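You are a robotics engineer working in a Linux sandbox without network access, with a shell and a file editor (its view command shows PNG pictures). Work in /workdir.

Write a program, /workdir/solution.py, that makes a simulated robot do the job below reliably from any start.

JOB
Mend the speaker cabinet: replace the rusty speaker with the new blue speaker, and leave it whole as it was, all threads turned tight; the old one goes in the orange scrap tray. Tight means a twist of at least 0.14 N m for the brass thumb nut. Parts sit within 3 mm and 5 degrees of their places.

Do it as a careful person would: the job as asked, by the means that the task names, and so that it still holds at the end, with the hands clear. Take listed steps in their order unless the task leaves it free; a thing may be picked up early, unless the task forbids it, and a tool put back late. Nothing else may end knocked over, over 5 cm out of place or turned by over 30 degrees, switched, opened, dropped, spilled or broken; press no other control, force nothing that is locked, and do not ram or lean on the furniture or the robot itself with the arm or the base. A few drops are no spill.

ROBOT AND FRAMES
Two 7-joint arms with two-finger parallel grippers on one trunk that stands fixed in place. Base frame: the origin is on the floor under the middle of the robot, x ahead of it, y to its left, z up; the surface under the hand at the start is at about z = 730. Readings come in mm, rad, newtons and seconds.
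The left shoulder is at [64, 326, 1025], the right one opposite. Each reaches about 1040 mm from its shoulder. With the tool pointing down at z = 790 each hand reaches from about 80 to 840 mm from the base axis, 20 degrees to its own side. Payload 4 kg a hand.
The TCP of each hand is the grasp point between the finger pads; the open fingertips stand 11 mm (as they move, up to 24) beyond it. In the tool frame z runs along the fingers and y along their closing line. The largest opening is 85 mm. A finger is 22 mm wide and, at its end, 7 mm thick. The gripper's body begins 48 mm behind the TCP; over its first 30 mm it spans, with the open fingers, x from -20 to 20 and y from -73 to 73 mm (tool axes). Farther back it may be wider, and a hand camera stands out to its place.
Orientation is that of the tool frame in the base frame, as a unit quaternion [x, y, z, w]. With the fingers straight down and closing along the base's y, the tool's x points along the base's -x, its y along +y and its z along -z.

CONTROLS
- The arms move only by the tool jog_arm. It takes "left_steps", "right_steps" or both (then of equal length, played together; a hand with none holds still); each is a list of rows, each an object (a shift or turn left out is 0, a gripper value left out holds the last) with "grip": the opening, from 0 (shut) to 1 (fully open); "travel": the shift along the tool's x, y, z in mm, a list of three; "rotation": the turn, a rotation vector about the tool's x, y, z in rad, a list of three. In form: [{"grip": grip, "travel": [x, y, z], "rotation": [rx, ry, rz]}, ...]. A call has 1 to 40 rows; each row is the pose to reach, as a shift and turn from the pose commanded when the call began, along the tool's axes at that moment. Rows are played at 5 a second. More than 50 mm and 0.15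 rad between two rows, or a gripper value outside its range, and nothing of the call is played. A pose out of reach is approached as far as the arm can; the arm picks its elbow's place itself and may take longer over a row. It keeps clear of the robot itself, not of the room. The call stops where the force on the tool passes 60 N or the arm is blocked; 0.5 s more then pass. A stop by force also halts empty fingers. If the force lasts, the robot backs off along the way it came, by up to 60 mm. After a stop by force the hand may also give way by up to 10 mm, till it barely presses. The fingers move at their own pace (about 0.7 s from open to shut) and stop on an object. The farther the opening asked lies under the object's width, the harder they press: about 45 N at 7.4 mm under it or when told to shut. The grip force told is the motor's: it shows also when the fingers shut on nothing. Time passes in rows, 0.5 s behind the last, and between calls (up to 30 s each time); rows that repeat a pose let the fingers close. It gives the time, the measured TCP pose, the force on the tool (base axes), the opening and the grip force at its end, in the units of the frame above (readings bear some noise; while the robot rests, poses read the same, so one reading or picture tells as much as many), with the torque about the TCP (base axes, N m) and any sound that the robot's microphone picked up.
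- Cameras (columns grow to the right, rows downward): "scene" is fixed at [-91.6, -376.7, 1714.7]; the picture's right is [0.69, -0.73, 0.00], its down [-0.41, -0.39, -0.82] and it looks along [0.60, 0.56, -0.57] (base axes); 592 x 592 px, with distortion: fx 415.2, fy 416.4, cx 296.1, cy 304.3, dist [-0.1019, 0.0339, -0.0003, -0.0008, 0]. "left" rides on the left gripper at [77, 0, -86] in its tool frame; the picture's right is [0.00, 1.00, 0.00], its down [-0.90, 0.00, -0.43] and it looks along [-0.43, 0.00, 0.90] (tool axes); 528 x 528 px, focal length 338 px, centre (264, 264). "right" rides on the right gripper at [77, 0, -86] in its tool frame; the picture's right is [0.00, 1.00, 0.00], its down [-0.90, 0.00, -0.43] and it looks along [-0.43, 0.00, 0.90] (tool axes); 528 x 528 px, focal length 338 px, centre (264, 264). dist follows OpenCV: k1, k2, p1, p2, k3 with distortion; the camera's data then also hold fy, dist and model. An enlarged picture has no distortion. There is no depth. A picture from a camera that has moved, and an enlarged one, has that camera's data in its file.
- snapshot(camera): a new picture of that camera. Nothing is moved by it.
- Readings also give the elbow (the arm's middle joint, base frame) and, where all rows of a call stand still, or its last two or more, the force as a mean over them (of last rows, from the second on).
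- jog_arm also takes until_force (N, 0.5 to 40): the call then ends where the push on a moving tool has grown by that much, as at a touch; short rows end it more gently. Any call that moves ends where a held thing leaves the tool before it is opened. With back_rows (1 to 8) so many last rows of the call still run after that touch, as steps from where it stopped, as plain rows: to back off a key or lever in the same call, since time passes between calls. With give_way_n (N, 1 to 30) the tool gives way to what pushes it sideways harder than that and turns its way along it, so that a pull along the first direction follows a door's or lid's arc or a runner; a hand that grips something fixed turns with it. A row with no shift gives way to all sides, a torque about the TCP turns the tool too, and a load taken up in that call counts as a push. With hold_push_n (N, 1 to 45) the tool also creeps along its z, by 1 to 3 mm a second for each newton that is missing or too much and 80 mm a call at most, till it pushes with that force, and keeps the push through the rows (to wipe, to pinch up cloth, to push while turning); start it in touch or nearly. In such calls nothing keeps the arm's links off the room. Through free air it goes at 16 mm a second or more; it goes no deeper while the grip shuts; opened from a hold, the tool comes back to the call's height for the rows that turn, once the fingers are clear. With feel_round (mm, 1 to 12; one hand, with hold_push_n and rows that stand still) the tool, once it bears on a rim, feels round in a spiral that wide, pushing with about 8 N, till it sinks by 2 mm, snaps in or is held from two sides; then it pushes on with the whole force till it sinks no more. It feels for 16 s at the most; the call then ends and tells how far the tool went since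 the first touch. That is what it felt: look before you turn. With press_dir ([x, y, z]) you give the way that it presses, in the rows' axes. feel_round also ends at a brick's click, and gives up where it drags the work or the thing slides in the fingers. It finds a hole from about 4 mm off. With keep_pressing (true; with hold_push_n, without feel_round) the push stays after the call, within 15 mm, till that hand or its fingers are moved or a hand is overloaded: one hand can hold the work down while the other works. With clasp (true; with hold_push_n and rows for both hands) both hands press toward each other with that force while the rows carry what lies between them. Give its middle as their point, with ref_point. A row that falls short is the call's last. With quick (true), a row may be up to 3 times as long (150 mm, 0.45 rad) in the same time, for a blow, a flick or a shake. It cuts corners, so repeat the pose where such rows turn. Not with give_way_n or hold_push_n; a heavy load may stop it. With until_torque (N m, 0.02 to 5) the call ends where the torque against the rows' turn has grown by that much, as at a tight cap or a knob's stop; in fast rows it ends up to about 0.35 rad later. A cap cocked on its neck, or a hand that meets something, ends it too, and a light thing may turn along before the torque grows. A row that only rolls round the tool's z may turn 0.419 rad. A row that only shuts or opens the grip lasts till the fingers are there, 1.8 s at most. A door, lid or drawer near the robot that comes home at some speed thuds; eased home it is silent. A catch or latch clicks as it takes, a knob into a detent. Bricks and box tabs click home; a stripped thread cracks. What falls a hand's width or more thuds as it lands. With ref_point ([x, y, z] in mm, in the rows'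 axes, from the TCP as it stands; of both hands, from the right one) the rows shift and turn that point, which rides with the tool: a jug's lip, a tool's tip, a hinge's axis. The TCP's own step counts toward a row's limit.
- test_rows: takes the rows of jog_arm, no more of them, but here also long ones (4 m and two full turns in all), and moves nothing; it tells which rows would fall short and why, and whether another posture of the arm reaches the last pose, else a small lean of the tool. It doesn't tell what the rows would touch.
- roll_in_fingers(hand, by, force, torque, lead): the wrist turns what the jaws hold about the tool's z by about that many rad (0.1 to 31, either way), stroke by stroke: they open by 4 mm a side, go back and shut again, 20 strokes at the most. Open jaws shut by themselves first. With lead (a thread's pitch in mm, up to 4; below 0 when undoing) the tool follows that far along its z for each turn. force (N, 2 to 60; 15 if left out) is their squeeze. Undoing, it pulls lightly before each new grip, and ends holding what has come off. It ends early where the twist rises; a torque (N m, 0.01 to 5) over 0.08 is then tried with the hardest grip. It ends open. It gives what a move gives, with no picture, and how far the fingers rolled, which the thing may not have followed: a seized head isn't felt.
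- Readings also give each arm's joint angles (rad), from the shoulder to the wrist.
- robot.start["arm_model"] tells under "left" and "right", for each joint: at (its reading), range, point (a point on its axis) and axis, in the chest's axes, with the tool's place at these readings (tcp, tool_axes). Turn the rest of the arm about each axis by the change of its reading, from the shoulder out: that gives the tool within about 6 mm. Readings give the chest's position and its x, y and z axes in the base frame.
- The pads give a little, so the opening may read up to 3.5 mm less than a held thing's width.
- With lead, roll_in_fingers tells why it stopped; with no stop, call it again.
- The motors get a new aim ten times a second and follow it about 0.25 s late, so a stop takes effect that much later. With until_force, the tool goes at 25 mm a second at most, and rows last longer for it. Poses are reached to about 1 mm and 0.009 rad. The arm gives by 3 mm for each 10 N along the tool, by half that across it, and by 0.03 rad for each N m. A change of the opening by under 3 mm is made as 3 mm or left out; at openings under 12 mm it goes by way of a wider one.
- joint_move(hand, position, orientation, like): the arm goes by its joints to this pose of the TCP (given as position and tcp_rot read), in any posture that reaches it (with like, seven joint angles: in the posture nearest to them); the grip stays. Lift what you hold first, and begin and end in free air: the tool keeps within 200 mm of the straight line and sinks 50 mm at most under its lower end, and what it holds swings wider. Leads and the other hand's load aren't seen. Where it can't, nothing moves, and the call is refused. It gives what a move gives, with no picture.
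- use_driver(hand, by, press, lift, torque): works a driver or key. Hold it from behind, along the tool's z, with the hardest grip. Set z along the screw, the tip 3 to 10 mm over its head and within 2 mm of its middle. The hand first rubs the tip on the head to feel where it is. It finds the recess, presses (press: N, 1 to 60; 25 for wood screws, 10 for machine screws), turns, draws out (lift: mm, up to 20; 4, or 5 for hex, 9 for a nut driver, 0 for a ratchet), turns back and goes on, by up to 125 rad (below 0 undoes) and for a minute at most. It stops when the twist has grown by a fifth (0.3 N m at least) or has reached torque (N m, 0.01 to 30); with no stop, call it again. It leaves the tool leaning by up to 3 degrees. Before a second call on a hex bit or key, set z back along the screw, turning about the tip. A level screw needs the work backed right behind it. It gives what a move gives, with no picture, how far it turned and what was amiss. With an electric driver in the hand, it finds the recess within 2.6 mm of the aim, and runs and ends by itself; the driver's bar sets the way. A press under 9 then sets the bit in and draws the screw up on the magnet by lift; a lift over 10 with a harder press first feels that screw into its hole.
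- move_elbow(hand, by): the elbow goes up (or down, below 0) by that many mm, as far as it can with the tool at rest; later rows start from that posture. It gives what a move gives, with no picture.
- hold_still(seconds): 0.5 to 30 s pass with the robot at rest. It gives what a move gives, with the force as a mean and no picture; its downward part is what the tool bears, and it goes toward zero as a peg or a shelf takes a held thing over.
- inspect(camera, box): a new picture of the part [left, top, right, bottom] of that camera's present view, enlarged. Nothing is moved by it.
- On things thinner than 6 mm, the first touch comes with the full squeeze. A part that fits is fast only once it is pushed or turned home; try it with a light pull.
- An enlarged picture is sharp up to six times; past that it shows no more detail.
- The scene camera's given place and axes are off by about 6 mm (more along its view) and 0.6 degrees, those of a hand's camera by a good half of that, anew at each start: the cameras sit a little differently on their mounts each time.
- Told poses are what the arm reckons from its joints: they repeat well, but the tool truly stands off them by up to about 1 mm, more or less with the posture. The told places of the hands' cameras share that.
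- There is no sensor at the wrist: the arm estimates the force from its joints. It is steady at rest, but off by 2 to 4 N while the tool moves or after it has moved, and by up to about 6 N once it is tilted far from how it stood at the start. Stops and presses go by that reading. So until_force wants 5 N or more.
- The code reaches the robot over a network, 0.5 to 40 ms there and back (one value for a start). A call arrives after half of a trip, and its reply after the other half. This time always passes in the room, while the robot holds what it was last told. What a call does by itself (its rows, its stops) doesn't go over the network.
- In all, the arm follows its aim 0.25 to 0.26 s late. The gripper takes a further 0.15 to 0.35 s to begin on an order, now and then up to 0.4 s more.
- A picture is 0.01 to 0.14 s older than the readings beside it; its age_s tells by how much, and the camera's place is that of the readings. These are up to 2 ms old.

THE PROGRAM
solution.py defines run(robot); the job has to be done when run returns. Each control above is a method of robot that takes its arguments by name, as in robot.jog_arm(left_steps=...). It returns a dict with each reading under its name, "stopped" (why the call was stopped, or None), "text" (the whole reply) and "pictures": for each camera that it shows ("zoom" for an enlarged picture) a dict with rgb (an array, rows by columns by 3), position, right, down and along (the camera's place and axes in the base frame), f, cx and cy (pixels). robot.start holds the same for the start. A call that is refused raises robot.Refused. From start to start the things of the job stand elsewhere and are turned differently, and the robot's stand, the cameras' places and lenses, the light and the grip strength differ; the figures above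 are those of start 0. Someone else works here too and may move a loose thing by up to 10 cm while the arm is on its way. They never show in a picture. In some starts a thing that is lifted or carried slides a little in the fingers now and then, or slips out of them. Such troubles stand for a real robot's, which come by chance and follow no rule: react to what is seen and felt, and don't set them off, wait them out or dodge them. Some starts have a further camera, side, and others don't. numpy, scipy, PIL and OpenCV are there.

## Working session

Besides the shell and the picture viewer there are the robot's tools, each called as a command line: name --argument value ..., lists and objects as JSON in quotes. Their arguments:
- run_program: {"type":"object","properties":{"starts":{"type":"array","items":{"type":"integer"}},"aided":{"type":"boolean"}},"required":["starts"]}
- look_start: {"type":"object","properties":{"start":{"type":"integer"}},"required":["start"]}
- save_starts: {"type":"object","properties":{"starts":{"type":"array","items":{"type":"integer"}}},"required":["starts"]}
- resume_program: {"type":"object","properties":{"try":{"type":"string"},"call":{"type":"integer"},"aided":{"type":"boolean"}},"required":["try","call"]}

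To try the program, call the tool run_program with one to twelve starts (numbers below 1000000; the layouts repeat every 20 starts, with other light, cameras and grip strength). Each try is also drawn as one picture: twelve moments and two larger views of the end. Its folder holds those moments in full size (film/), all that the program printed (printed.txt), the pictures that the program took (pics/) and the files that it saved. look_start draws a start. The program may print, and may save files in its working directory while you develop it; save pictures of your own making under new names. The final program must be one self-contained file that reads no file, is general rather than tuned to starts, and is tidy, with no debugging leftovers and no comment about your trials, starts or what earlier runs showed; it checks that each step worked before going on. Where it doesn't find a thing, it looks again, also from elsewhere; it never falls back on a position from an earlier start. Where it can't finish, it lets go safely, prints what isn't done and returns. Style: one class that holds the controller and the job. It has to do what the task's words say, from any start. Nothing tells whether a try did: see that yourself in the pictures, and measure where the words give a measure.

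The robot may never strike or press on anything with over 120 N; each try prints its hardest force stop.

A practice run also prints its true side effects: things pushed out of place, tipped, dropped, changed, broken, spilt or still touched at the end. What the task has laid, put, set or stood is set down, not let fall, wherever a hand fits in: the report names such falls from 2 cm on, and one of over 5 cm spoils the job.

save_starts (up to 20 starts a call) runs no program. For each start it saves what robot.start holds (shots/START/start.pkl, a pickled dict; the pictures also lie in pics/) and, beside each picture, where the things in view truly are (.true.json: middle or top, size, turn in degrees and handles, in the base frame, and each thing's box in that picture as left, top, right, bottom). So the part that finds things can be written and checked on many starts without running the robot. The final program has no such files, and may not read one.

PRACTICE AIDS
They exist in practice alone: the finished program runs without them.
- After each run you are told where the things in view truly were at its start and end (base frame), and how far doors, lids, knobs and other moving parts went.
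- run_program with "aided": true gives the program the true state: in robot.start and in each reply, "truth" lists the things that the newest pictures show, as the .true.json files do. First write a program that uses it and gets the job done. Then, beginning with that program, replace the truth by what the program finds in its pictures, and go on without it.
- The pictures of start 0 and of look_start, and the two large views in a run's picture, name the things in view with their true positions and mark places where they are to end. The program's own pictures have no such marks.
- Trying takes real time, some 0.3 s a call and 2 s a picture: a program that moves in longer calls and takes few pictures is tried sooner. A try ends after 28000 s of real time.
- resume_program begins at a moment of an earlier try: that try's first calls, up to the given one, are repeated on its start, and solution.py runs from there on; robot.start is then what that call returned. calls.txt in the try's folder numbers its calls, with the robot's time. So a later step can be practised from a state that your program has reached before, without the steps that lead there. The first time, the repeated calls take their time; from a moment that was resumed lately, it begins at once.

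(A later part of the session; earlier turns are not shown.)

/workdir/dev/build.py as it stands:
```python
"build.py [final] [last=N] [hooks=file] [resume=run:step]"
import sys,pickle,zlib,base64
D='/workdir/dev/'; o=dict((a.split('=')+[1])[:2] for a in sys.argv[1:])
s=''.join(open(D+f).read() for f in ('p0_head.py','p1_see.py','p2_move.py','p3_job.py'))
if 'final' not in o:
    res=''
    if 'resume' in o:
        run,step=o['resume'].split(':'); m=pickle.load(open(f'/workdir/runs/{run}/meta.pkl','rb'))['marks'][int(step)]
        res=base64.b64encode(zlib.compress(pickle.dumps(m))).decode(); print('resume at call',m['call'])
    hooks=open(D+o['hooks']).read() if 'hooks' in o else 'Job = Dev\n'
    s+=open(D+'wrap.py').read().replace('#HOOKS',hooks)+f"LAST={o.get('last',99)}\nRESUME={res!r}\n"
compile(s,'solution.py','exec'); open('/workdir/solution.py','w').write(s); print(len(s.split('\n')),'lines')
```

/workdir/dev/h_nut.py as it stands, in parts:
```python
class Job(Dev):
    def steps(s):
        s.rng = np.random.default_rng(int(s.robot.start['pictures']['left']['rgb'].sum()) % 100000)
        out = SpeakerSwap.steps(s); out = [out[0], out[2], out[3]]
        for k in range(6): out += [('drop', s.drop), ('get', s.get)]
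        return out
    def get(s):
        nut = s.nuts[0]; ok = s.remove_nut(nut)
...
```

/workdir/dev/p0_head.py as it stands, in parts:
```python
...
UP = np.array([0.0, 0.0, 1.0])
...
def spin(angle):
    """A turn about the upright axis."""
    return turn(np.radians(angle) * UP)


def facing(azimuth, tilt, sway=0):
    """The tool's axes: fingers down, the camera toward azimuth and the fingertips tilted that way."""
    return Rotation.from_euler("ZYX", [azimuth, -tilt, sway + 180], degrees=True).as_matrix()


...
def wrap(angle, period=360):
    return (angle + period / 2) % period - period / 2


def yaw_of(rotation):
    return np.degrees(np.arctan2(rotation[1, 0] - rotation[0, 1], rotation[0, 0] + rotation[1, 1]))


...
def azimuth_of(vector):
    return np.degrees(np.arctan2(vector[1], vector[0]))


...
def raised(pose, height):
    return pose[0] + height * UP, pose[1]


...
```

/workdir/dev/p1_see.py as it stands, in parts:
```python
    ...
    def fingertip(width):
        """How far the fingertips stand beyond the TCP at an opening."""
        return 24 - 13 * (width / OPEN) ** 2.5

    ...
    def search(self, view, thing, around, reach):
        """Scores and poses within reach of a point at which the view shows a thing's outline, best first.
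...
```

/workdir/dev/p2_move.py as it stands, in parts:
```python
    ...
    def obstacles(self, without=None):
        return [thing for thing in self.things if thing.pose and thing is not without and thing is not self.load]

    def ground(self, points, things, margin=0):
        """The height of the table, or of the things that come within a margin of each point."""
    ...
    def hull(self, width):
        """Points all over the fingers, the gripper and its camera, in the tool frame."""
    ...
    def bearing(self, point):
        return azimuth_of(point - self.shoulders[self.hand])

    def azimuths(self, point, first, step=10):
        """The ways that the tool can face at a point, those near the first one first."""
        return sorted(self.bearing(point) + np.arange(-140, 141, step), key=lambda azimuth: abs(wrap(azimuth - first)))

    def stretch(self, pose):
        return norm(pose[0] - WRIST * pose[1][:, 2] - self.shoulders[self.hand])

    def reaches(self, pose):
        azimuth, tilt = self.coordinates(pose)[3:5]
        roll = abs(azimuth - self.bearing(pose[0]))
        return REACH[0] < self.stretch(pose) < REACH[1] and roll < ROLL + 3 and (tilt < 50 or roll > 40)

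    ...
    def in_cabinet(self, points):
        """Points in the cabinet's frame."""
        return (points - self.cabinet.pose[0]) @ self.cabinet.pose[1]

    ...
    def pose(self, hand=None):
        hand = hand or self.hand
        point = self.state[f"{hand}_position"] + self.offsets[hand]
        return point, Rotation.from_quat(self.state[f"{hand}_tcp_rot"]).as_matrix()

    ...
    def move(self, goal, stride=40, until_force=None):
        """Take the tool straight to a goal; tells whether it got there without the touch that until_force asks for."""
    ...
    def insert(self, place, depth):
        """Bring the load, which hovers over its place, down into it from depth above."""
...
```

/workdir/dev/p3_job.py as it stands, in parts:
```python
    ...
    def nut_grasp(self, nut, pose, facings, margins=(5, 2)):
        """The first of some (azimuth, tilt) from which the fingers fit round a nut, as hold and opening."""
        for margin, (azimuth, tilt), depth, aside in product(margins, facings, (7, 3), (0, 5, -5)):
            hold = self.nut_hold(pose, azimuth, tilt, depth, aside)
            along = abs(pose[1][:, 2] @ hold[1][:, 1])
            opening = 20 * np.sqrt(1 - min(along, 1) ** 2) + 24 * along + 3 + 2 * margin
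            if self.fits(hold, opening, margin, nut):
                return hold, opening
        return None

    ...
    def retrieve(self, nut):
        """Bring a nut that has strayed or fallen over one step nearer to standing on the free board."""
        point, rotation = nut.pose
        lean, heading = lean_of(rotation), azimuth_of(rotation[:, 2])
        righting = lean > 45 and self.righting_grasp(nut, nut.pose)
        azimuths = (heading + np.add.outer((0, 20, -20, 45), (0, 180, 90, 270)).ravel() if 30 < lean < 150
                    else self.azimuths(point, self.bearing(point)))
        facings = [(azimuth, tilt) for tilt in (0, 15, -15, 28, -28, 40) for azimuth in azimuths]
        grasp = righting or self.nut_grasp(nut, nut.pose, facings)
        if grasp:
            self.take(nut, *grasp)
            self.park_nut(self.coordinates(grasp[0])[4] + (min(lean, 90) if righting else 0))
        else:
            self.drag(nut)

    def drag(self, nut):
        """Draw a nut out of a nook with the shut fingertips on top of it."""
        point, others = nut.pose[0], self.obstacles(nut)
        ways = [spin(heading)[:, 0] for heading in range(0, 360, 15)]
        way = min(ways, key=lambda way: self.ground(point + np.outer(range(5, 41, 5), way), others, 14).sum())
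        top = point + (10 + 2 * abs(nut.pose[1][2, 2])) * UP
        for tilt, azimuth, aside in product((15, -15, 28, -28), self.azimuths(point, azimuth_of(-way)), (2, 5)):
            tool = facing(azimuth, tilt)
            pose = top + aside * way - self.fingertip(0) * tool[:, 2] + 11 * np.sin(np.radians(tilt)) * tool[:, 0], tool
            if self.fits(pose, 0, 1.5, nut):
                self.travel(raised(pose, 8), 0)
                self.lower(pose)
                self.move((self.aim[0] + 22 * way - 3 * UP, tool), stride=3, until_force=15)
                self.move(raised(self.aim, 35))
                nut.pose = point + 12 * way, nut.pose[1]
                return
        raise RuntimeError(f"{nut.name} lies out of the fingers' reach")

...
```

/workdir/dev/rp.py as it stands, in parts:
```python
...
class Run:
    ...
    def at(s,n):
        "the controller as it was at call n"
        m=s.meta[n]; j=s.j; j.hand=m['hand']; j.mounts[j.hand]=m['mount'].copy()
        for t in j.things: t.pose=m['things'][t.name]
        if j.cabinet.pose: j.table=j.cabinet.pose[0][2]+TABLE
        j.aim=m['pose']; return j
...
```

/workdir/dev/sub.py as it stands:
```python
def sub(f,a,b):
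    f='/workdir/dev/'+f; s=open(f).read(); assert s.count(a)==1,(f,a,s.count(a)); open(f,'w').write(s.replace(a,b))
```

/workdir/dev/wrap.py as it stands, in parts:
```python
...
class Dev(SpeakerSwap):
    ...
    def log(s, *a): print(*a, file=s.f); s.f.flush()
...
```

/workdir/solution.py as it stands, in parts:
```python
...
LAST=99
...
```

```bash
cd /workdir/runs; grep -B3 -A3 -E " T -?0\.[6-9]" 020_start307/log.txt | sed -E 's/ q \[[^]]*\]//' | cut -c1-150 | head -30; cd ../dev; python3 build.py hooks=h_nut.py
```

```text
 785 1603.8 l jog_ 1 [758.7 348.7 772.2] [-88.2 -22.3  -0.1] F [-2.6  0.  -0.4] T -0.01 w 18.1  
 786 1605.9 l jog_ 8 [759.4 347.8 790.7] [-88.2 -22.3  -0.1] F [-2.6  0.  -2.1] T -0.17 w 18.1  
 787 1607.4 l jog_ 4 [689.8 424.4 810.1] [-71.3   0.1  -0.1] F [-2.9 -0.7 -0.8] T -0.02 w 18.1  
 788 1609.9 l jog_10 [684.2 441.5 775.5] [-71.4  68.1  -0.2] F [-4.1 -2.2  0.5] T 0.71 w 18.1  
 789 1610.7 l jog_ 1 [685.4 440.1 769.9] [-71.5  67.9  -0.1] F [-4.  -2.8  1.7] T 0.83 w 18.1 {'until_force': 15} 
 790 1612.8 l jog_11 [684.4 440.3 761.6] [-71.5  67.9  -0.1] F [-5.2 -3.4  2.5] T 0.83 w 18.1 {'until_force': 5} ["stopped in row 8 (left hand): the f
 791 1613.9 l jog_ 6 [684.4 440.3 761.6] [-71.5  67.9  -0.1] F [-5.4 -3.2  2.5] T 0.87 w 18.1 {'until_force': 5} ["stopped in row 3 (left hand): the f
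 792 1615.2 l jog_ 6 [684.3 440.4 761.6] [-71.5  67.9  -0.1] F [-5.3 -3.   2.3] T 0.78 w 18.1 {'until_force': 6} ["stopped in row 4 (left hand): the f
 793 1616.7 l jog_ 6 [684.  440.5 761.4] [-72.   68.4   0.2] F [-5.1 -2.6  2.7] T 0.80 w 18.1 {'until_force': 8} ["stopped in row 5 (left hand): the f
   short 5.1 [-0.5 -0.3]
 794 1617.8 l jog_ 1 [684.2 440.3 761.3] [-71.3  68.4  -0. ] F [-4.9 -2.2  1.3] T 0.75 w 30.0  
 795 1618.5 l jog_ 1 [684.5 440.  796.2] [-71.2  68.3  -0.1] F [-5.1 -3.5  0.9] T 0.75 w 30.0  
 796 1619.2 l jog_ 1 [685.  440.4 798.9] [-71.4  68.4   0.2] F [-4.5 -3.2  1.2] T 0.82 w 30.0  
 797 1621.9 l jog_10 [690.7 423.8 809.6] [-71.2  -0.4  -0.2] F [-2.4 -0.8 -1. ] T 0.11 w 30.0  
 798 1623.4 l jog_ 1 [690.6 423.7 809.6] [-71.2  -0.4  -0. ] F [-2.3 -0.6 -1.2] T 0.11 w 85.1  
 799 1624.1 l jog_ 1 [687.4 429.  833.2] [-71.6   0.1  -0.1] F [-3.7 -0.4 -0.4] T 0.07 w 85.1  
--
 813 1646.6 l jog_ 8 [693.2 412.6 790. ] [-71.3 -28.2   0.2] F [-0.7 -1.1 -1.9] T -0.02 w 18.1  
 814 1648.1 l jog_ 4 [690.2 424.3 812.7] [-71.6   0.1  -0.1] F [-1.7 -0.5 -1.9] T -0.04 w 18.1  
 815 1650.4 l jog_ 9 [684.  443.8 783.9] [-72.3  62.1   0.5] F [-2.8 -2.6  1.9] T 0.55 w 18.1  
 816 1651.1 l jog_ 1 [684.  444.5 779.9] [-71.2  62.1  -0.6] F [-4.8 -2.5  2.8] T 0.79 w 18.1 {'until_force': 15} 
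 817 1654.1 l jog_11 [682.9 444.4 765.2] [-71.2  62.3  -0.2] F [-4.6 -2.4  2. ] T 0.81 w 18.1 {'until_force': 5} ["stopped in row 11 (left hand): the 
   short -1.1 [-0.4  0.1]
 818 1655.2 l jog_ 1 [682.9 444.4 765.3] [-70.9  61.9  -0.4] F [-4.1 -2.9  1.2] T 0.78 w 30.0  
 819 1655.9 l jog_ 1 [682.6 444.6 800.3] [-70.8  61.8  -0.6] F [-3.9 -3.2  1.3] T 0.54 w 30.0  
 820 1658.2 l jog_ 9 [690.9 425.4 812.2] [-71.8   0.2  -0. ] F [-1.4 -0.7  0.3] T -0.05 w 30.0  
 821 1659.6 l jog_ 1 [690.7 424.2 811.7] [-71.8   0.2  -0. ] F [-2.  -1.6 -0.6] T -0.03 w 84.7  
1303 lines
```

run_program --starts '[200,201,203,205,207,210,214,216]'

```text
start 200: the program ran to its end; ended at 1052 s after 649 calls; force stops 0; side effects: none; picture: runs/021_start200/film.png
truly, at the start (base frame, mm): new blue speaker middle [736.0, -125.0, 766.0], turned -8.0 degrees; brass thumb nut middle [632.0, 239.0, 774.0], turned -90.0 degrees; brass thumb nut middle [632.0, 141.0, 774.0], turned -90.0 degrees; brown back panel middle [681.0, 190.0, 818.0], turned -90.0 degrees; rusty speaker middle [681.0, 190.0, 782.0], turned -90.0 degrees; cab scrap top [568.0, -120.0, 746.0], turned -90.0 degrees; orange scrap tray middle [568.0, -120.0, 756.0], turned -90.0 degrees; cream speaker cabinet middle [670.0, 190.0, 779.0], turned -90.0 degrees; speaker cabinet work board middle [646.0, 190.0, 744.0], turned -90.0 degrees; black power plug middle [840.0, -80.0, 736.0], turned 0.0 degrees; black power lead middle [861.0, -192.0, 733.0]; black power plug middle [882.0, -80.0, 736.0], turned 0.0 degrees
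truly, at the end (base frame, mm): new blue speaker middle [736.0, -125.0, 766.0], turned -8.0 degrees; brass thumb nut middle [690.0, 523.0, 754.0], turned 95.0 degrees; brass thumb nut middle [730.0, 239.0, 774.0], turned -90.0 degrees; brass thumb nut middle [730.0, 141.0, 774.0], turned -90.0 degrees; brown back panel middle [554.0, 479.0, 757.0], turned -89.0 degrees; rusty speaker middle [681.0, 189.0, 782.0], turned -90.0 degrees; cab scrap top [568.0, -120.0, 746.0], turned -90.0 degrees; cream speaker cabinet middle [670.0, 189.0, 779.0], turned -90.0 degrees; speaker cabinet work board middle [646.0, 190.0, 744.0], turned -90.0 degrees; orange scrap tray middle [568.0, -120.0, 756.0], turned -90.0 degrees
261 drop at 26 5 v 0
287   found [85.  4. 14.] lean 130 19
Setback: nut 1 is no longer where it was.
  ok after 4 passes 108 calls
453 drop at 7 30 v -30
465   found [ 6. 17. 60.] lean 0 9
  ok after 1 passes 30 calls
526 drop at 5 -1 v 30
540   found [-4. 11. 59.] lean 45 8
Setback: nut 1 is no longer where it was.
  ok after 3 passes 80 calls
681 drop at 28 30 v -30
705   found [83.  0. 10.] lean 178 19
  ok after 3 passes 89 calls
844 drop at -9 133 v 0
884   found [ 18. 153.  -7.] lean 91 29
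  ok after 1 passes 51 calls
943 drop at -20 40 v 0
966   found [-49.  83.  11.] lean 180 19
  ok after 2 passes 69 calls
The cabinet is mended.
t 1052.2

start 201: the program ran to its end; ended at 1405 s after 907 calls; force stops 0; side effects: none; picture: runs/021_start201/film.png
truly, at the start (base frame, mm): new blue speaker middle [813.0, -154.0, 766.0], turned -92.0 degrees; brass thumb nut middle [632.0, 189.0, 774.0], turned -90.0 degrees; brass thumb nut middle [632.0, 91.0, 774.0], turned -90.0 degrees; brown back panel middle [681.0, 140.0, 818.0], turned -90.0 degrees; rusty speaker middle [681.0, 140.0, 782.0], turned -90.0 degrees; cab scrap top [568.0, -170.0, 746.0], turned -90.0 degrees; cream speaker cabinet middle [670.0, 140.0, 779.0], turned -90.0 degrees; speaker cabinet work board middle [646.0, 140.0, 744.0], turned -90.0 degrees; orange scrap tray middle [568.0, -170.0, 756.0], turned -90.0 degrees
truly, at the end (base frame, mm): new blue speaker middle [835.0, -163.0, 765.0], turned -102.0 degrees; brass thumb nut middle [723.0, 189.0, 798.0], turned -58.0 degrees; brass thumb nut middle [632.0, 91.0, 774.0], turned -90.0 degrees; brass thumb nut middle [730.0, 91.0, 774.0], turned -90.0 degrees; brown back panel middle [555.0, 430.0, 757.0], turned -90.0 degrees; rusty speaker middle [681.0, 140.0, 782.0], turned -90.0 degrees; cab scrap top [568.0, -170.0, 746.0], turned -90.0 degrees; cream speaker cabinet middle [670.0, 140.0, 779.0], turned -90.0 degrees; speaker cabinet work board middle [646.0, 140.0, 744.0], turned -90.0 degrees
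Setback: nut 1 slipped out of the fingers.
Setback: nut 1 slipped out of the fingers.
298 drop at -1 38 v 30
328   found [-17. 101.   9.] lean 90 21
Setback: nut 1 is no longer where it was.
  ok after 3 passes 87 calls
464 drop at -16 82 v 0
475   found [-15.  83.  11.] lean 0 9
  ok after 1 passes 33 calls
542 drop at 42 56 v -30
952   found [42. 26. 16.] lean 0 275
Setback: nut 1 is nowhere to be seen.
Setback: nut 1 lies out of the fingers' reach.
Setback: nut 1 lies out of the fingers' reach.
Setback: nut 1 lies out of the fingers' reach.
Setback: nut 1 lies out of the fingers' reach.
Setback: nut 1 is nowhere to be seen.
Not done: get; drop; get; drop; get; drop; get.
t 1404.7

start 203: the program ran to its end; ended at 979 s after 567 calls; force stops 0; side effects: none; picture: runs/021_start203/film.png
truly, at the start (base frame, mm): new blue speaker middle [744.0, -159.0, 766.0], turned 48.0 degrees; brass thumb nut middle [632.0, 189.0, 774.0], turned -90.0 degrees; brass thumb nut middle [632.0, 91.0, 774.0], turned -90.0 degrees; brown back panel middle [681.0, 140.0, 818.0], turned -90.0 degrees; rusty speaker middle [681.0, 140.0, 782.0], turned -90.0 degrees; cab scrap top [568.0, -170.0, 746.0], turned -90.0 degrees; orange scrap tray middle [568.0, -170.0, 756.0], turned -90.0 degrees; cream speaker cabinet middle [670.0, 140.0, 779.0], turned -90.0 degrees; speaker cabinet work board middle [646.0, 140.0, 744.0], turned -90.0 degrees
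truly, at the end (base frame, mm): new blue speaker middle [744.0, -159.0, 766.0], turned 48.0 degrees; brass thumb nut middle [600.0, 215.0, 767.0], turned -49.0 degrees; brass thumb nut middle [729.0, 189.0, 774.0], turned -90.0 degrees; brass thumb nut middle [632.0, 91.0, 774.0], turned -90.0 degrees; brass thumb nut middle [730.0, 91.0, 774.0], turned -90.0 degrees; brown back panel middle [555.0, 430.0, 757.0], turned -90.0 degrees; rusty speaker middle [681.0, 140.0, 782.0], turned -90.0 degrees; cab scrap top [568.0, -170.0, 746.0], turned -90.0 degrees; cream speaker cabinet middle [670.0, 140.0, 779.0], turned -90.0 degrees; speaker cabinet work board middle [646.0, 140.0, 744.0], turned -90.0 degrees
243 drop at 42 139 v 0
254   found [ 42. 138.  -5.] lean 0 9
Setback: nut 1 is no longer where it was.
  ok after 2 passes 51 calls
352 drop at -47 59 v -30
378   found [-78.  77.   8.] lean 91 18
Not done: get; drop; get; drop; get; drop; get; drop; get.
t 979.5

start 205: the program ran to its end; ended at 1013 s after 629 calls; force stops 0; side effects: none; picture: runs/021_start205/film.png
truly, at the start (base frame, mm): new blue speaker middle [737.0, 25.0, 766.0], turned 99.0 degrees; brass thumb nut middle [632.0, 289.0, 774.0], turned -90.0 degrees; brass thumb nut middle [632.0, 191.0, 774.0], turned -90.0 degrees; brown back panel middle [681.0, 240.0, 818.0], turned -90.0 degrees; rusty speaker middle [681.0, 240.0, 782.0], turned -90.0 degrees; cab scrap top [568.0, -70.0, 746.0], turned -90.0 degrees; cream speaker cabinet middle [670.0, 240.0, 779.0], turned -90.0 degrees; speaker cabinet work board middle [646.0, 240.0, 744.0], turned -90.0 degrees; orange scrap tray middle [568.0, -70.0, 756.0], turned -90.0 degrees
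truly, at the end (base frame, mm): new blue speaker middle [737.0, 25.0, 766.0], turned 99.0 degrees; brass thumb nut middle [691.0, 573.0, 754.0], turned 118.0 degrees; brass thumb nut middle [632.0, 190.0, 774.0], turned -90.0 degrees; brass thumb nut middle [730.0, 191.0, 774.0], turned -90.0 degrees; brown back panel middle [555.0, 530.0, 757.0], turned -90.0 degrees; rusty speaker middle [681.0, 240.0, 782.0], turned -90.0 degrees; cab scrap top [568.0, -70.0, 746.0], turned -90.0 degrees; cream speaker cabinet middle [670.0, 240.0, 779.0], turned -90.0 degrees; speaker cabinet work board middle [646.0, 240.0, 744.0], turned -90.0 degrees; orange scrap tray middle [568.0, -70.0, 756.0], turned -90.0 degrees
259 drop at -59 119 v 30
277   found [-59. 146.  -4.] lean 0 11
Setback: nut 1 slipped out of the fingers.
  ok after 2 passes 57 calls
376 drop at -2 -14 v 30
404   found [   1. -101.    9.] lean 91 20
  ok after 1 passes 47 calls
Setback: nut 1 slipped out of the fingers.
521 drop at 0 -2 v 30
531   found [-0.  6. 56.] lean 141 8
Setback: nut 1 is no longer where it was.
  ok after 2 passes 44 calls
Setback: nut 1 slipped out of the fingers.
643 drop at -53 34 v 0
653   found [-40.  45.  13.] lean 90 8
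  ok after 2 passes 51 calls
741 drop at -30 -16 v 0
776   found [-72.   8.   9.] lean 90 24
Setback: nut 1 slipped out of the fingers.
  ok after 3 passes 100 calls
921 drop at -56 -55 v 30
929   found [-68. -32.   9.] lean 89 7
  ok after 2 passes 55 calls
The cabinet is mended.
t 1013.2

start 207: the program ran to its end; ended at 929 s after 578 calls; force stops 0; side effects: none; picture: runs/021_start207/film.png
truly, at the start (base frame, mm): new blue speaker middle [760.0, -193.0, 766.0], turned 170.0 degrees; brass thumb nut middle [632.0, 139.0, 774.0], turned -90.0 degrees; brass thumb nut middle [632.0, 41.0, 774.0], turned -90.0 degrees; brown back panel middle [681.0, 90.0, 818.0], turned -90.0 degrees; rusty speaker middle [681.0, 90.0, 782.0], turned -90.0 degrees; cab scrap top [568.0, -220.0, 746.0], turned -90.0 degrees; orange scrap tray middle [568.0, -220.0, 756.0], turned -90.0 degrees; cream speaker cabinet middle [670.0, 90.0, 779.0], turned -90.0 degrees; speaker cabinet work board middle [646.0, 90.0, 744.0], turned -90.0 degrees
truly, at the end (base frame, mm): new blue speaker middle [760.0, -193.0, 766.0], turned 170.0 degrees; brass thumb nut middle [690.0, 425.0, 754.0], turned -149.0 degrees; brass thumb nut middle [729.0, 139.0, 774.0], turned -90.0 degrees; brass thumb nut middle [631.0, 41.0, 774.0], turned -90.0 degrees; brass thumb nut middle [729.0, 41.0, 774.0], turned -90.0 degrees; brown back panel middle [554.0, 380.0, 757.0], turned -90.0 degrees; rusty speaker middle [680.0, 90.0, 782.0], turned -90.0 degrees; cab scrap top [568.0, -220.0, 746.0], turned -90.0 degrees; cream speaker cabinet middle [669.0, 90.0, 779.0], turned -90.0 degrees; speaker cabinet work board middle [646.0, 90.0, 744.0], turned -90.0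 degrees; purple jack plug middle [840.0, 372.0, 736.0], turned -180.0 degrees
249 drop at -49 38 v 30
278   found [-85.  13.   8.] lean 91 22
  ok after 2 passes 68 calls
382 drop at -53 -14 v 30
408   found [-73.  23.   8.] lean 89 18
  ok after 2 passes 62 calls
506 drop at 17 121 v 0
517   found [ 17. 121.  65.] lean 0 9
  ok after 1 passes 29 calls
573 drop at -10 109 v -30
611   found [-10. 116.  64.] lean 0 27
  ok after 1 passes 47 calls
668 drop at -13 3 v 0
677   found [-13.   3.  59.] lean 0 8
Setback: nut 1 slipped out of the fingers.
Setback: nut 1 slipped out of the fingers.
  ok after 3 passes 91 calls
826 drop at 54 114 v 30
859   found [ 50. 189.  -8.] lean 91 22
Setback: nut 1 is no longer where it was.
  ok after 2 passes 63 calls
The cabinet is mended.
t 929.1

start 210: the program ran to its end; ended at 1094 s after 684 calls; force stops 0; side effects: none; picture: runs/021_start210/film.png
truly, at the start (base frame, mm): new blue speaker middle [743.0, -79.0, 766.0], turned -17.0 degrees; brass thumb nut middle [632.0, 239.0, 774.0], turned -90.0 degrees; brass thumb nut middle [632.0, 141.0, 774.0], turned -90.0 degrees; brown back panel middle [681.0, 190.0, 818.0], turned -90.0 degrees; rusty speaker middle [681.0, 190.0, 782.0], turned -90.0 degrees; cab scrap top [568.0, -120.0, 746.0], turned -90.0 degrees; cream speaker cabinet middle [670.0, 190.0, 779.0], turned -90.0 degrees; speaker cabinet work board middle [646.0, 190.0, 744.0], turned -90.0 degrees; orange scrap tray middle [568.0, -120.0, 756.0], turned -90.0 degrees
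truly, at the end (base frame, mm): new blue speaker middle [743.0, -79.0, 766.0], turned -17.0 degrees; brass thumb nut middle [692.0, 525.0, 754.0], turned 50.0 degrees; brass thumb nut middle [730.0, 238.0, 774.0], turned -90.0 degrees; brass thumb nut middle [632.0, 140.0, 774.0], turned -90.0 degrees; brass thumb nut middle [730.0, 140.0, 774.0], turned -90.0 degrees; brown back panel middle [556.0, 480.0, 757.0], turned -90.0 degrees; rusty speaker middle [681.0, 189.0, 782.0], turned -90.0 degrees; cab scrap top [568.0, -120.0, 746.0], turned -90.0 degrees; cream speaker cabinet middle [670.0, 189.0, 779.0], turned -90.0 degrees; speaker cabinet work board middle [646.0, 190.0, 744.0], turned -90.0 degrees; orange scrap tray middle [568.0, -120.0, 756.0], turned -90.0 degrees
252 drop at 8 127 v -30
277   found [-23.  99.  12.] lean 180 20
Setback: nut 1 slipped out of the fingers.
  ok after 2 passes 81 calls
Setback: nut 1 slipped out of the fingers.
445 drop at -51 29 v 0
471   found [-74.  43.   9.] lean 88 18
  ok after 3 passes 83 calls
599 drop at -31 65 v 0
627   found [-34. 103.  12.] lean 180 20
  ok after 3 passes 91 calls
771 drop at 34 79 v -30
802   found [34. 87. 12.] lean 0 21
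  ok after 1 passes 43 calls
863 drop at 25 45 v 0
903   found [34. 67.  9.] lean 92 27
  ok after 2 passes 72 calls
999 drop at -12 125 v 30
1027   found [-12. 214.  -7.] lean 90 20
  ok after 2 passes 62 calls
The cabinet is mended.
t 1094.1

start 214: the program ran to its end; ended at 1047 s after 665 calls; force stops 0; side effects: none; picture: runs/021_start214/film.png
truly, at the start (base frame, mm): new blue speaker middle [736.0, -200.0, 766.0], turned -90.0 degrees; brass thumb nut middle [632.0, 89.0, 774.0], turned -90.0 degrees; brass thumb nut middle [632.0, -9.0, 774.0], turned -90.0 degrees; brown back panel middle [681.0, 40.0, 818.0], turned -90.0 degrees; rusty speaker middle [681.0, 40.0, 782.0], turned -90.0 degrees; cab scrap top [568.0, -270.0, 746.0], turned -90.0 degrees; orange scrap tray middle [568.0, -270.0, 756.0], turned -90.0 degrees; cream speaker cabinet middle [670.0, 40.0, 779.0], turned -90.0 degrees; speaker cabinet work board middle [646.0, 40.0, 744.0], turned -90.0 degrees; black power plug middle [840.0, -230.0, 736.0], turned 0.0 degrees
truly, at the end (base frame, mm): new blue speaker middle [736.0, -200.0, 766.0], turned -90.0 degrees; brass thumb nut middle [690.0, 375.0, 754.0], turned -18.0 degrees; brass thumb nut middle [730.0, 89.0, 774.0], turned -90.0 degrees; brass thumb nut middle [632.0, -9.0, 774.0], turned -90.0 degrees; brass thumb nut middle [730.0, -9.0, 774.0], turned -90.0 degrees; brown back panel middle [555.0, 330.0, 757.0], turned -90.0 degrees; rusty speaker middle [681.0, 40.0, 782.0], turned -90.0 degrees; cab scrap top [568.0, -270.0, 746.0], turned -90.0 degrees; cream speaker cabinet middle [670.0, 40.0, 779.0], turned -90.0 degrees; speaker cabinet work board middle [646.0, 40.0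, 744.0], turned -90.0 degrees; purple jack plug middle [840.0, 322.0, 736.0], turned -180.0 degrees
255 drop at -19 93 v 30
295   found [-17. 104.  12.] lean 0 30
  ok after 1 passes 54 calls
365 drop at 1 59 v -30
392   found [ 7. 73.  9.] lean 91 20
  ok after 2 passes 64 calls
486 drop at 53 30 v -30
509   found [82. 36.  5.] lean 136 19
Setback: nut 1 is no longer where it was.
Setback: the fingers missed nut 1.
  ok after 5 passes 142 calls
710 drop at -40 -9 v 0
738   found [-83. -15.  12.] lean 180 21
  ok after 3 passes 89 calls
871 drop at -13 121 v 0
882   found [-12. 121.  65.] lean 0 9
  ok after 1 passes 29 calls
938 drop at 6 30 v -30
967   found [12. 81. 12.] lean 180 21
  ok after 2 passes 68 calls
The cabinet is mended.
t 1046.7

start 216: the program ran to its end; ended at 659 s after 431 calls; force stops 0; side effects: none; picture: runs/021_start216/film.png
truly, at the start (base frame, mm): new blue speaker middle [749.0, -189.0, 766.0], turned 26.0 degrees; brass thumb nut middle [632.0, 139.0, 774.0], turned -90.0 degrees; brass thumb nut middle [632.0, 41.0, 774.0], turned -90.0 degrees; brown back panel middle [681.0, 90.0, 818.0], turned -90.0 degrees; rusty speaker middle [681.0, 90.0, 782.0], turned -90.0 degrees; cab scrap top [568.0, -220.0, 746.0], turned -90.0 degrees; cream speaker cabinet middle [670.0, 90.0, 779.0], turned -90.0 degrees; speaker cabinet work board middle [646.0, 90.0, 744.0], turned -90.0 degrees; orange scrap tray middle [568.0, -220.0, 756.0], turned -90.0 degrees
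truly, at the end (base frame, mm): new blue speaker middle [749.0, -189.0, 766.0], turned 26.0 degrees; brass thumb nut middle [715.0, -11.0, 767.0], turned 125.0 degrees; brass thumb nut middle [730.0, 139.0, 774.0], turned -90.0 degrees; brass thumb nut middle [632.0, 41.0, 774.0], turned -90.0 degrees; brass thumb nut middle [730.0, 41.0, 774.0], turned -90.0 degrees; brown back panel middle [555.0, 379.0, 757.0], turned -90.0 degrees; rusty speaker middle [681.0, 90.0, 782.0], turned -90.0 degrees; cab scrap top [568.0, -220.0, 746.0], turned -90.0 degrees; cream speaker cabinet middle [670.0, 90.0, 779.0], turned -90.0 degrees; speaker cabinet work board middle [646.0, 90.0, 744.0], turned -90.0 degrees; purple jack plug middle [840.0, 372.0, 736.0], turned -180.0 degrees
249 drop at 51 46 v -30
276   found [62. 73.  9.] lean 91 19
  ok after 2 passes 68 calls
378 drop at 14 -24 v 0
401   found [  34. -101.    9.] lean 89 18
Setback: nut 1 lies out of the fingers' reach.
Setback: nut 1 lies out of the fingers' reach.
Setback: nut 1 lies out of the fingers' reach.
Setback: nut 1 lies out of the fingers' reach.
Setback: nut 1 lies out of the fingers' reach.
Setback: nut 1 lies out of the fingers' reach.
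Setback: nut 1 lies out of the fingers' reach.
Setback: nut 1 lies out of the fingers' reach.
Setback: nut 1 lies out of the fingers' reach.
Setback: nut 1 lies out of the fingers' reach.
Setback: nut 1 lies out of the fingers' reach.
Setback: nut 1 lies out of the fingers' reach.
Setback: nut 1 lies out of the fingers' reach.
Setback: nut 1 lies out of the fingers' reach.
Setback: nut 1 lies out of the fingers' reach.
Setback: nut 1 lies out of the fingers' reach.
Setback: nut 1 lies out of the fingers' reach.
Setback: nut 1 lies out of the fingers' reach.
Setback: nut 1 lies out of the fingers' reach.
Setback: nut 1 lies out of the fingers' reach.
Not done: get; drop; get; drop; get; drop; get; drop; get.
t 658.9
```

```bash
cd /workdir/runs; awk '/drop at -47 59/,0' 021_start203/log.txt | grep -v search | sed -E 's/ q \[[^]]*\]//' | cut -c1-170 | awk '/found/{f=1} f' | head -50; echo; awk '/drop at -47 59/,0' 021_start203/log.txt | grep "> measure" | cut -c1-90
```

```text
##   found [-78.  77.   8.] lean 91 18
 219  382.2 l jog_ 1 [609.  222.  859.7] [48.2 -0.1  0. ] F [-1.1  0.4  0. ] T 0.08 w 0.0  
 220  386.7 l jog_20 [605.4 221.5 853.7] [-99.8  11.2  -0.1] F [ 0.6 -0.9  1. ] T 0.04 w 0.0  
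 221  388.7 l jog_ 7 [607.8 218.9 851.7] [-151.5   15.    -0.1] F [ 0.  -1.3  0. ] T 0.02 w 0.0  
 222  390.9 l jog_ 3 [607.9 219.  810.2] [-151.4   14.9   -0.2] F [1.1 0.3 1.6] T 0.22 w 0.0 {'until_force': 15} 
 223  393.3 l jog_ 8 [607.8 218.7 799.9] [-151.4   14.9   -0.2] F [ 0.9 -1.2  0.9] T 0.11 w 0.0 {'until_force': 5} ["stopped in row 8 (left hand): the force on the tool c
   short -1.8 [ 0.  -0.2]
 224  395.4 l jog_ 8 [630.1 219.2 796.8] [-152.    15.2    0.2] F [ 0.2 -1.   0.9] T 0.08 w 0.0 {'until_force': 15} 
 225  396.2 l jog_ 1 [629.9 219.  832.7] [-152.    15.     0.3] F [1.6 1.2 0. ] T 0.00 w 0.0  
 226  396.9 l jog_ 1 [629.4 219.1 849.9] [-152.    15.1    0.3] F [ 0.9 -0.4 -0.3] T -0.01 w 0.0  
 227  398.4 l jog_ 1 [629.8 218.8 850.3] [-152.    15.1    0.3] F [ 0.6 -0.3 -0.1] T 0.01 w 85.2  
 228  399.5 l jog_ 3 [619.5 220.7 850.9] [-151.5   -0.1    0.3] F [ 0.7 -0.1  0.9] T 0.07 w 85.2  
 229  400.4 l jog_ 1 [620.3 220.1 842.5] [-151.5    0.1    0.2] F [ 0.5 -0.6  0.6] T 0.10 w 85.2 {'until_force': 15} 
 232  406.0 l jog_20 [611.3 215.7 842.6] [-7.5 -0.2  0.1] F [ 0.3 -0.6  0.4] T -0.01 w 85.2  
 233  407.5 l jog_ 5 [609.6 214.3 843.5] [28.5  0.4  0. ] F [ 0.5  1.1 -0.1] T -0.01 w 85.2  
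   > measure nut 1 True [602.6 217.1 768. ] yaw 44.7 lean 90.8 head -135 [231, 235] 0.23 0.26 0.81 0.82 0.28 0.34 0.27 0.29 0.81 0.82 0.40 0.29 0.41 0.32 0.36 0.37
 236  411.2 l jog_ 1 [609.3 214.6 852.2] [28.2  0.3  0.2] F [0.8 0.1 1.3] T -0.07 w 85.2  
 237  413.0 l jog_ 1 [609.2 214.8 853.2] [28.2  0.1  0.2] F [0.7 0.4 0.6] T -0.02 w 0.0  
 238  417.5 l jog_20 [606.9 218.7 852.2] [-115.7   12.     0.2] F [0.2 1.  1.3] T 0.03 w 0.0  
 239  419.0 l jog_ 5 [607.9 218.4 851.5] [-151.7   15.    -0.1] F [ 1.  -0.3 -0.3] T 0.11 w 0.0  
 240  421.2 l jog_ 3 [607.5 218.7 809.9] [-151.6   14.9   -0.2] F [ 1.5 -0.2  2.1] T 0.09 w 0.0 {'until_force': 15} 
 241  423.7 l jog_ 8 [607.9 218.5 799.6] [-151.6   14.9   -0.2] F [ 0.7 -0.5  1.1] T 0.12 w 0.0 {'until_force': 5} ["stopped in row 8 (left hand): the force on the tool c
   short -2.4 [ 0.3 -0.3]
 242  425.8 l jog_ 8 [629.3 218.9 796.1] [-151.8   15.2    0.2] F [0.7 0.  0.9] T 0.14 w 0.0 {'until_force': 15} 
 243  426.5 l jog_ 1 [629.5 219.3 831.6] [-151.7   15.1    0.3] F [ 0.3  0.2 -0.3] T 0.09 w 0.0  
 244  427.3 l jog_ 1 [629.9 219.4 849.5] [-151.7   15.1    0.3] F [1.2 0.9 0.6] T 0.03 w 0.0  
 245  428.8 l jog_ 1 [629.5 218.9 848.9] [-151.9   15.1    0.2] F [ 0.3 -0.9  0.4] T 0.01 w 85.2  
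 246  429.9 l jog_ 3 [619.8 220.4 849.2] [-151.5   -0.     0.4] F [ 0.  -0.3  0.4] T 0.06 w 85.2  
 247  430.6 l jog_ 1 [620.  219.7 843.3] [-151.5   -0.3   -0.1] F [ 1.2  0.4 -0.2] T 0.10 w 85.2 {'until_force': 15} 
 250  436.3 l jog_20 [612.1 215.6 843.7] [-7.3 -0.4  0.1] F [-0.5 -0.5  0.7] T 0.08 w 85.2  
 251  437.8 l jog_ 5 [609.5 213.9 842.9] [28.2 -0.5  0. ] F [ 1.2 -0.1  0. ] T 0.03 w 85.2  
   > measure nut 1 True [602.1 216.9 768. ] yaw 44.6 lean 90.9 head -135 [249, 253] 0.23 0.23 0.28 0.28 0.13 0.36 0.26 0.31 0.80 0.75 0.43 0.24 0.37 0.29 0.21 0.29
 254  441.6 l jog_ 1 [609.5 214.8 852.7] [28.6 -0.4 -0. ] F [ 1.4 -0.2 -0.2] T -0.17 w 85.2  
 255  443.1 l jog_ 1 [609.5 214.7 852.6] [28.6 -0.4 -0. ] F [ 1.2 -0.3 -0.4] T -0.15 w 0.0  
 256  447.6 l jog_20 [605.7 218.9 852.5] [-115.6   12.1   -0.2] F [0.4 0.2 0.6] T 0.08 w 0.0  
 257  449.4 l jog_ 5 [607.2 218.2 851.8] [-152.    15.    -0.2] F [1.3 1.1 0. ] T 0.10 w 0.0  
 258  451.6 l jog_ 3 [607.1 219.  809.6] [-151.8   15.    -0.3] F [1.3 1.3 1.2] T 0.12 w 0.0 {'until_force': 15} 
 259  453.9 l jog_ 8 [608.1 218.5 799.8] [-151.8   15.    -0.2] F [1.1 0.2 1.1] T 0.12 w 0.0 {'until_force': 5} ["stopped in row 8 (left hand): the force on the tool chan
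   short -2.1 [ 1. -0.]
 260  456.0 l jog_ 8 [629.3 218.4 795.9] [-151.8   15.1   -0.2] F [0.1 0.6 1. ] T 0.14 w 0.0 {'until_force': 15} 
 261  456.8 l jog_ 1 [628.2 219.  831.9] [-151.9   14.9    0.3] F [ 1.2  0.  -0.2] T -0.03 w 0.0  
 262  457.5 l jog_ 1 [629.2 218.9 848.3] [-151.9   15.     0.4] F [ 1.1 -0.2  1.2] T -0.03 w 0.0  
 263  459.0 l jog_ 1 [629.3 218.6 848.5] [-151.9   15.     0.4] F [ 0.4 -0.1  1.2] T -0.02 w 85.2  
 264  460.1 l jog_ 3 [618.9 220.  849. ] [-151.3    0.1   -0.1] F [ 0.4  0.6 -0.7] T 0.07 w 85.2  
 265  460.9 l jog_ 1 [619.4 219.6 843.5] [-151.3    0.2   -0.1] F [0.3 0.2 0.8] T 0.17 w 85.2 {'until_force': 15} 
 268  466.6 l jog_20 [610.3 214.6 843.5] [-1.4  0.1 -0.1] F [ 1.4 -0.1  0.9] T 0.10 w 85.2  
 269  467.9 l jog_ 4 [608.4 213.9 843.5] [28.6  0.1 -0.1] F [ 0.2 -0.3  0.3] T -0.05 w 85.2  
   > measure nut 1 True [602.2 216.8 767.9] yaw 44.0 lean 90.7 head -136 [267, 271] 0.30 0.23 0.26 0.33 0.79 0.80 0.26 0.29 0.79 0.80 0.42 0.28 0.39 0.29 0.42 0.33
 272  472.0 l jog_ 1 [608.3 214.3 852.8] [28.4  0.1 -0.1] F [ 0.8 -0.6  0.4] T -0.05 w 85.2  
 273  474.0 l jog_ 1 [608.3 214.5 852.6] [28.4  0.1 -0.1] F [ 0.7 -0.7  0.5] T -0.02 w 0.0  

   > measure nut 1 False [635.4 170.9 785.4] yaw 107.1 lean 90.7 head -73 [204, 208] 0.22 
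   > measure nut 1 True [602.7 217.3 767.8] yaw 44.5 lean 91.1 head -136 [214, 218] 0.36 0
   > measure nut 1 True [602.6 217.1 768. ] yaw 44.7 lean 90.8 head -135 [231, 235] 0.23 0
   > measure nut 1 True [602.1 216.9 768. ] yaw 44.6 lean 90.9 head -135 [249, 253] 0.23 0
   > measure nut 1 True [602.2 216.8 767.9] yaw 44.0 lean 90.7 head -136 [267, 271] 0.30 0
   > measure nut 1 True [602.1 216.6 767.9] yaw 44.1 lean 90.8 head -136 [285, 289] 0.26 0
   > measure nut 1 True [602.2 216.8 767.8] yaw 44.3 lean 90.8 head -136 [303, 307] 0.27 0
   > measure nut 1 True [602.  216.7 767.8] yaw 44.7 lean 90.7 head -135 [321, 325] 0.31 0
   > measure nut 1 True [602.1 216.4 768.2] yaw 44.8 lean 91.0 head -135 [338, 342] 0.43 0
   > measure nut 1 True [602.2 216.6 768.2] yaw 44.5 lean 91.1 head -136 [355, 359] 0.24 0
   > measure nut 1 True [601.7 216.5 768.5] yaw 44.7 lean 90.8 head -135 [373, 377] 0.21 0
   > measure nut 1 True [601.7 216.3 768. ] yaw 44.7 lean 90.7 head -135 [391, 395] 0.30 0
   > measure nut 1 True [601.6 216.2 768.1] yaw 44.6 lean 90.7 head -135 [409, 413] 0.26 0
   > measure nut 1 True [601.4 216.3 767.9] yaw 44.2 lean 91.1 head -136 [427, 431] 0.28 0
   > measure nut 1 True [601.5 216.2 768. ] yaw 43.9 lean 90.7 head -136 [445, 449] 0.26 0
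   > measure nut 1 True [601.2 216.2 768.4] yaw 43.9 lean 90.8 head -136 [463, 467] 0.26 0
   > measure nut 1 True [600.8 215.8 768.2] yaw 44.0 lean 91.0 head -136 [481, 485] 0.31 0
   > measure nut 1 True [600.3 215.4 768. ] yaw 40.8 lean 91.1 head -139 [499, 503] 0.19 0
   > measure nut 1 True [600.5 215.2 768. ] yaw 40.9 lean 91.1 head -139 [517, 521] 0.31 0
   > measure nut 1 True [600.4 215.3 768.4] yaw 40.7 lean 91.1 head -139 [535, 539] 0.32 0
   > measure nut 1 True [600.4 215.1 768.2] yaw 40.7 lean 90.9 head -139 [553, 557] 0.12 0
```

```bash
cd /workdir/dev; awk '/drop at 42 56/,0' ../runs/021_start201/log.txt | grep -E "> measure|Error" | cut -c1-130 | head -12; awk '/drop at 14 -24/,0' ../runs/021_start216/log.txt | grep -E "> measure" | cut -c1-130 | head -3
```

```text
   > measure nut 1 False [724.9 177.3 774.5] yaw -77.8 lean 44.0 head 108 [321, 325] 0.18 0.20 0.21 0.16 0.14 0.17 0.19 0.11 0.28 
   > measure nut 1 False [589.8 239.8 765. ] yaw 78.4 lean 44.5 head -106 [332, 337] 0.10 0.13 0.11 0.09 0.16 0.18 0.21 0.10 0.16 
   > measure nut 1 False [698.4 188.1 787.8] yaw -158.3 lean 88.5 head 22 [342, 346] 0.22 0.24 0.22 0.13 0.16 0.13 0.18 0.14 0.17 
   > measure nut 1 False [723.5 210.1 791.4] yaw -78.3 lean 43.6 head 106 [354, 358] 0.08 0.08 0.05 0.06 0.00 0.11 0.03 0.13 0.23 
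   > measure nut 1 False [748.4 244.1 760.7] yaw 140.0 lean 43.2 head -40 [362, 366] 0.11 0.15 0.11 0.12 0.08 0.08 0.14 0.08 0.04 
   > measure nut 1 False [625.1  79.4 774.7] yaw 101.6 lean 45.9 head -74 [372, 375] 0.13 0.15 0.19 0.19 0.16 0.13 0.08 0.11 0.10 
   > measure nut 1 False [717.6 148.6 772. ] yaw 51.2 lean 94.8 head -129 [378, 382] 0.24 0.21 0.24 0.23 0.23 0.14 0.24 0.15 0.18 
   > measure nut 1 False [728.4 176.  774.3] yaw 119.1 lean 51.2 head -63 [388, 392] 0.27 0.17 0.21 0.17 0.24 0.21 0.25 0.21 0.19 
   > measure nut 1 False [739.1  69.4 793.3] yaw -158.3 lean 92.0 head 22 [396, 399] 0.07 0.08 0.07 0.06 0.06 0.05 0.12 0.09 0.03 
   > measure nut 1 False [729.8 194.7 761.8] yaw 12.5 lean 136.4 head -164 [406, 409] 0.23 0.23 0.15 0.17 0.12 0.17 0.05 0.19 0.28
   > measure nut 1 False [593.6 238.8 767.9] yaw 138.7 lean 85.5 head -41 [412, 415] 0.14 0.16 0.15 0.16 0.11 0.11 0.12 0.04 0.14 
   > measure nut 1 False [724.8 213.5 751.5] yaw -102.2 lean 92.1 head 78 [421, 427] 0.22 0.15 0.23 0.16 0.21 0.14 0.29 0.15 0.05 
   > measure nut 1 False [702.5  58.1 774.1] yaw 78.8 lean 44.8 head -104 [222, 226] 0.29 0.20 0.27 0.21 0.17 0.16 0.24 0.16 0.19 
   > measure nut 1 True [715.4 -11.7 767.5] yaw -144.8 lean 89.4 head 35 [233, 236] 0.90 0.88 0.41 0.34 0.20 0.26 0.16 0.28 0.90 0
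   > measure nut 1 True [715.5 -11.5 767.3] yaw -145.5 lean 88.7 head 34 [243, 246] 0.90 0.90 0.41 0.43 0.39 0.44 0.29 0.35 0.91 0
```

```bash
cd /workdir/dev; cat > t21.py <<'E'
from rp import *
import re
# effectiveness of drags
for d in sorted(glob.glob('/workdir/runs/016*')+glob.glob('/workdir/runs/021*')+glob.glob('/workdir/runs/015*')):
    L=open(d+'/log.txt').read().split('\n'); last=None; drag=None; k=0
    for i,l in enumerate(L):
        m=re.search(r'> measure nut \d True \[([^]]*)\].*lean (\S+) head (\S+)',l)
        if m:
            p=np.array(m.group(1).split(),float)
            if drag is not None and k<3: print(d[-12:],'from',last[0].round(),'lean',last[1],'head',last[2],'way',drag.round(),'moved',(p-last[0]).round(),'lean',m.group(2)); k+=1
            last=p,m.group(2),m.group(3); drag=None
        if 'short' in l and l.startswith('   short') and ' w 0.0' in L[i+1] and 'until_force' in L[i+1]:
            a,b=(np.array(re.search(r'\[([^]]*)\]',x).group(1).split(),float) for x in (L[i-1],L[i+1])); drag=b-a
r=Run('021_start216'); j=r.at(246); nut=j.nuts[0]; print(j.in_cabinet(nut.pose[0]))
point, others = nut.pose[0], j.obstacles(nut)
ways = [spin(heading)[:, 0] for heading in range(0, 360, 15)]
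print([int(j.ground(point + np.outer(range(5, 41, 5), way), others, 14).mean()-758) for way in ways])
top = point + (10 + 2 * abs(nut.pose[1][2, 2])) * UP
for tilt in (15,-15,28,-28,40):
  for az in j.azimuths(point,-90)[::3]:
    tool=facing(az,tilt); pose = top + 5 * np.array([0,1,0]) - j.fingertip(0) * tool[:, 2] + 11 * np.sin(np.radians(tilt)) * tool[:, 0], tool
    pts=pose[0]+j.hull(0)@tool.T; c=(pts[:,2]-j.ground(pts,others,1.5)).min()
    if c>-6: print(tilt,round(az),j.reaches(pose),round(j.stretch(pose)),round(c,1))
E
python3 t21.py
```

```text
015_start132 from [690. 302. 746.] lean 90.1 head 177 way [22.  0. -3.] moved [ 8. -8.  8.] lean 90.8
015_start132 from [756. 285. 756.] lean 87.1 head -100 way [13. 14. -3.] moved [11.  7.  9.] lean 96.9
016_start210 from [611. 164. 769.] lean 166.4 head -7 way [-6. 21. -2.] moved [-9. 21. -2.] lean 90.7
021_start203 from [603. 217. 768.] lean 91.1 head -136 way [22.  0. -3.] moved [-0. -0.  0.] lean 90.8
021_start203 from [603. 217. 768.] lean 90.8 head -135 way [21.  0. -4.] moved [-0. -0.  0.] lean 90.9
021_start203 from [602. 217. 768.] lean 90.9 head -135 way [21. -0. -4.] moved [ 0. -0. -0.] lean 90.7
021_start214 from [762.  76. 763.] lean 135.8 head -59 way [ 1. 21. -2.] moved [ 1. -1.  3.] lean 80.8
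[  33.71 -101.34    8.77]
[59, 8, 0, 0, 8, 11, 8, 2, 2, 1, 0, 8, 59, 59, 59, 59, 59, 50, 50, 50, 59, 59, 59, 59]
15 -88 True 703 16.7
15 -108 False 731 16.7
15 -58 True 670 4.7
-15 112 True 679 16.7
-15 82 True 717 16.7
28 -88 True 676 16.1
28 -138 False 804 5.9
28 -28 True 587 -5.7
-28 42 False 804 3.6
-28 82 True 702 16.1
40 -88 True 659 6.6
40 -108 False 731 6.6
40 -138 False 833 6.6
40 -28 True 528 1.0
```

```bash
cd /workdir/dev; grep -h -o "Setback: .* slipped" ../runs/01[345]*/printed.txt ../runs/020*/printed.txt | sed 's/nut ./nut/' | sort | uniq -c; ls -d ../runs/01[345]* ../runs/020* | wc -l
cat > /tmp/e.py <<'E'
import sys; sys.path.insert(0,'/workdir/dev')
from sub import sub
sub('p3_job.py','''product(margins, facings, (7, 3), (0, 5, -5)):''','''product(margins, facings, (7, 3), (0, 4, -4, 8, -8)):''')
sub('p3_job.py','''        azimuths = (heading + np.add.outer((0, 20, -20, 45), (0, 180, 90, 270)).ravel() if 30 < lean < 150
                    else self.azimuths(point, self.bearing(point)))
''','''        first = heading if 30 < lean < 150 else self.bearing(point)
        azimuths = sorted(yaw_of(self.cabinet.pose[1]) + np.arange(0, 360, 10), key=lambda a: abs(wrap(a - first, 90)))
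''')
sub('p3_job.py','''        point, others = nut.pose[0], self.obstacles(nut)
        ways = [spin(heading)[:, 0] for heading in range(0, 360, 15)]
        way = min(ways, key=lambda way: self.ground(point + np.outer(range(5, 41, 5), way), others, 14).sum())
        top = point + (10 + 2 * abs(nut.pose[1][2, 2])) * UP
        for tilt, azimuth, aside in product((15, -15, 28, -28), self.azimuths(point, azimuth_of(-way)), (2, 5)):
''','''        point, axis, others = nut.pose[0], nut.pose[1][:, 2], self.obstacles(nut)
        ways = sorted((spin(heading)[:, 0] for heading in range(0, 360, 15)),
                      key=lambda way: self.ground(point + np.outer(range(5, 41, 5), way), others, 14).sum())
        way = ways[self.passes % 4]
        top = point + 6 * axis * [1, 1, 0] + (10 + 2 * abs(axis[2])) * UP
        for tilt, aside, azimuth in product((0, 15, -15, 28, -28), (0, 4, 8), self.azimuths(point, azimuth_of(-way))):
''')
sub('p3_job.py','''                self.move((self.aim[0] + 22 * way - 3 * UP, tool), stride=3, until_force=15)
''','''                self.move(raised(self.aim, -3), stride=2)
                self.move((self.aim[0] + 25 * way, tool), stride=3, until_force=15)
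''')
sub('h_nut.py','''        return out
''','''        s.n0 = 0
        return out[s.stepno:LAST]
''')
E
python3 /tmp/e.py; python3 build.py hooks=h_nut.py resume=021_start203:6 last=7
```

```text
      4 Setback: nut slipped
      1 Setback: the back panel slipped
      2 Setback: the new speaker slipped
40
resume at call 200
1306 lines
```

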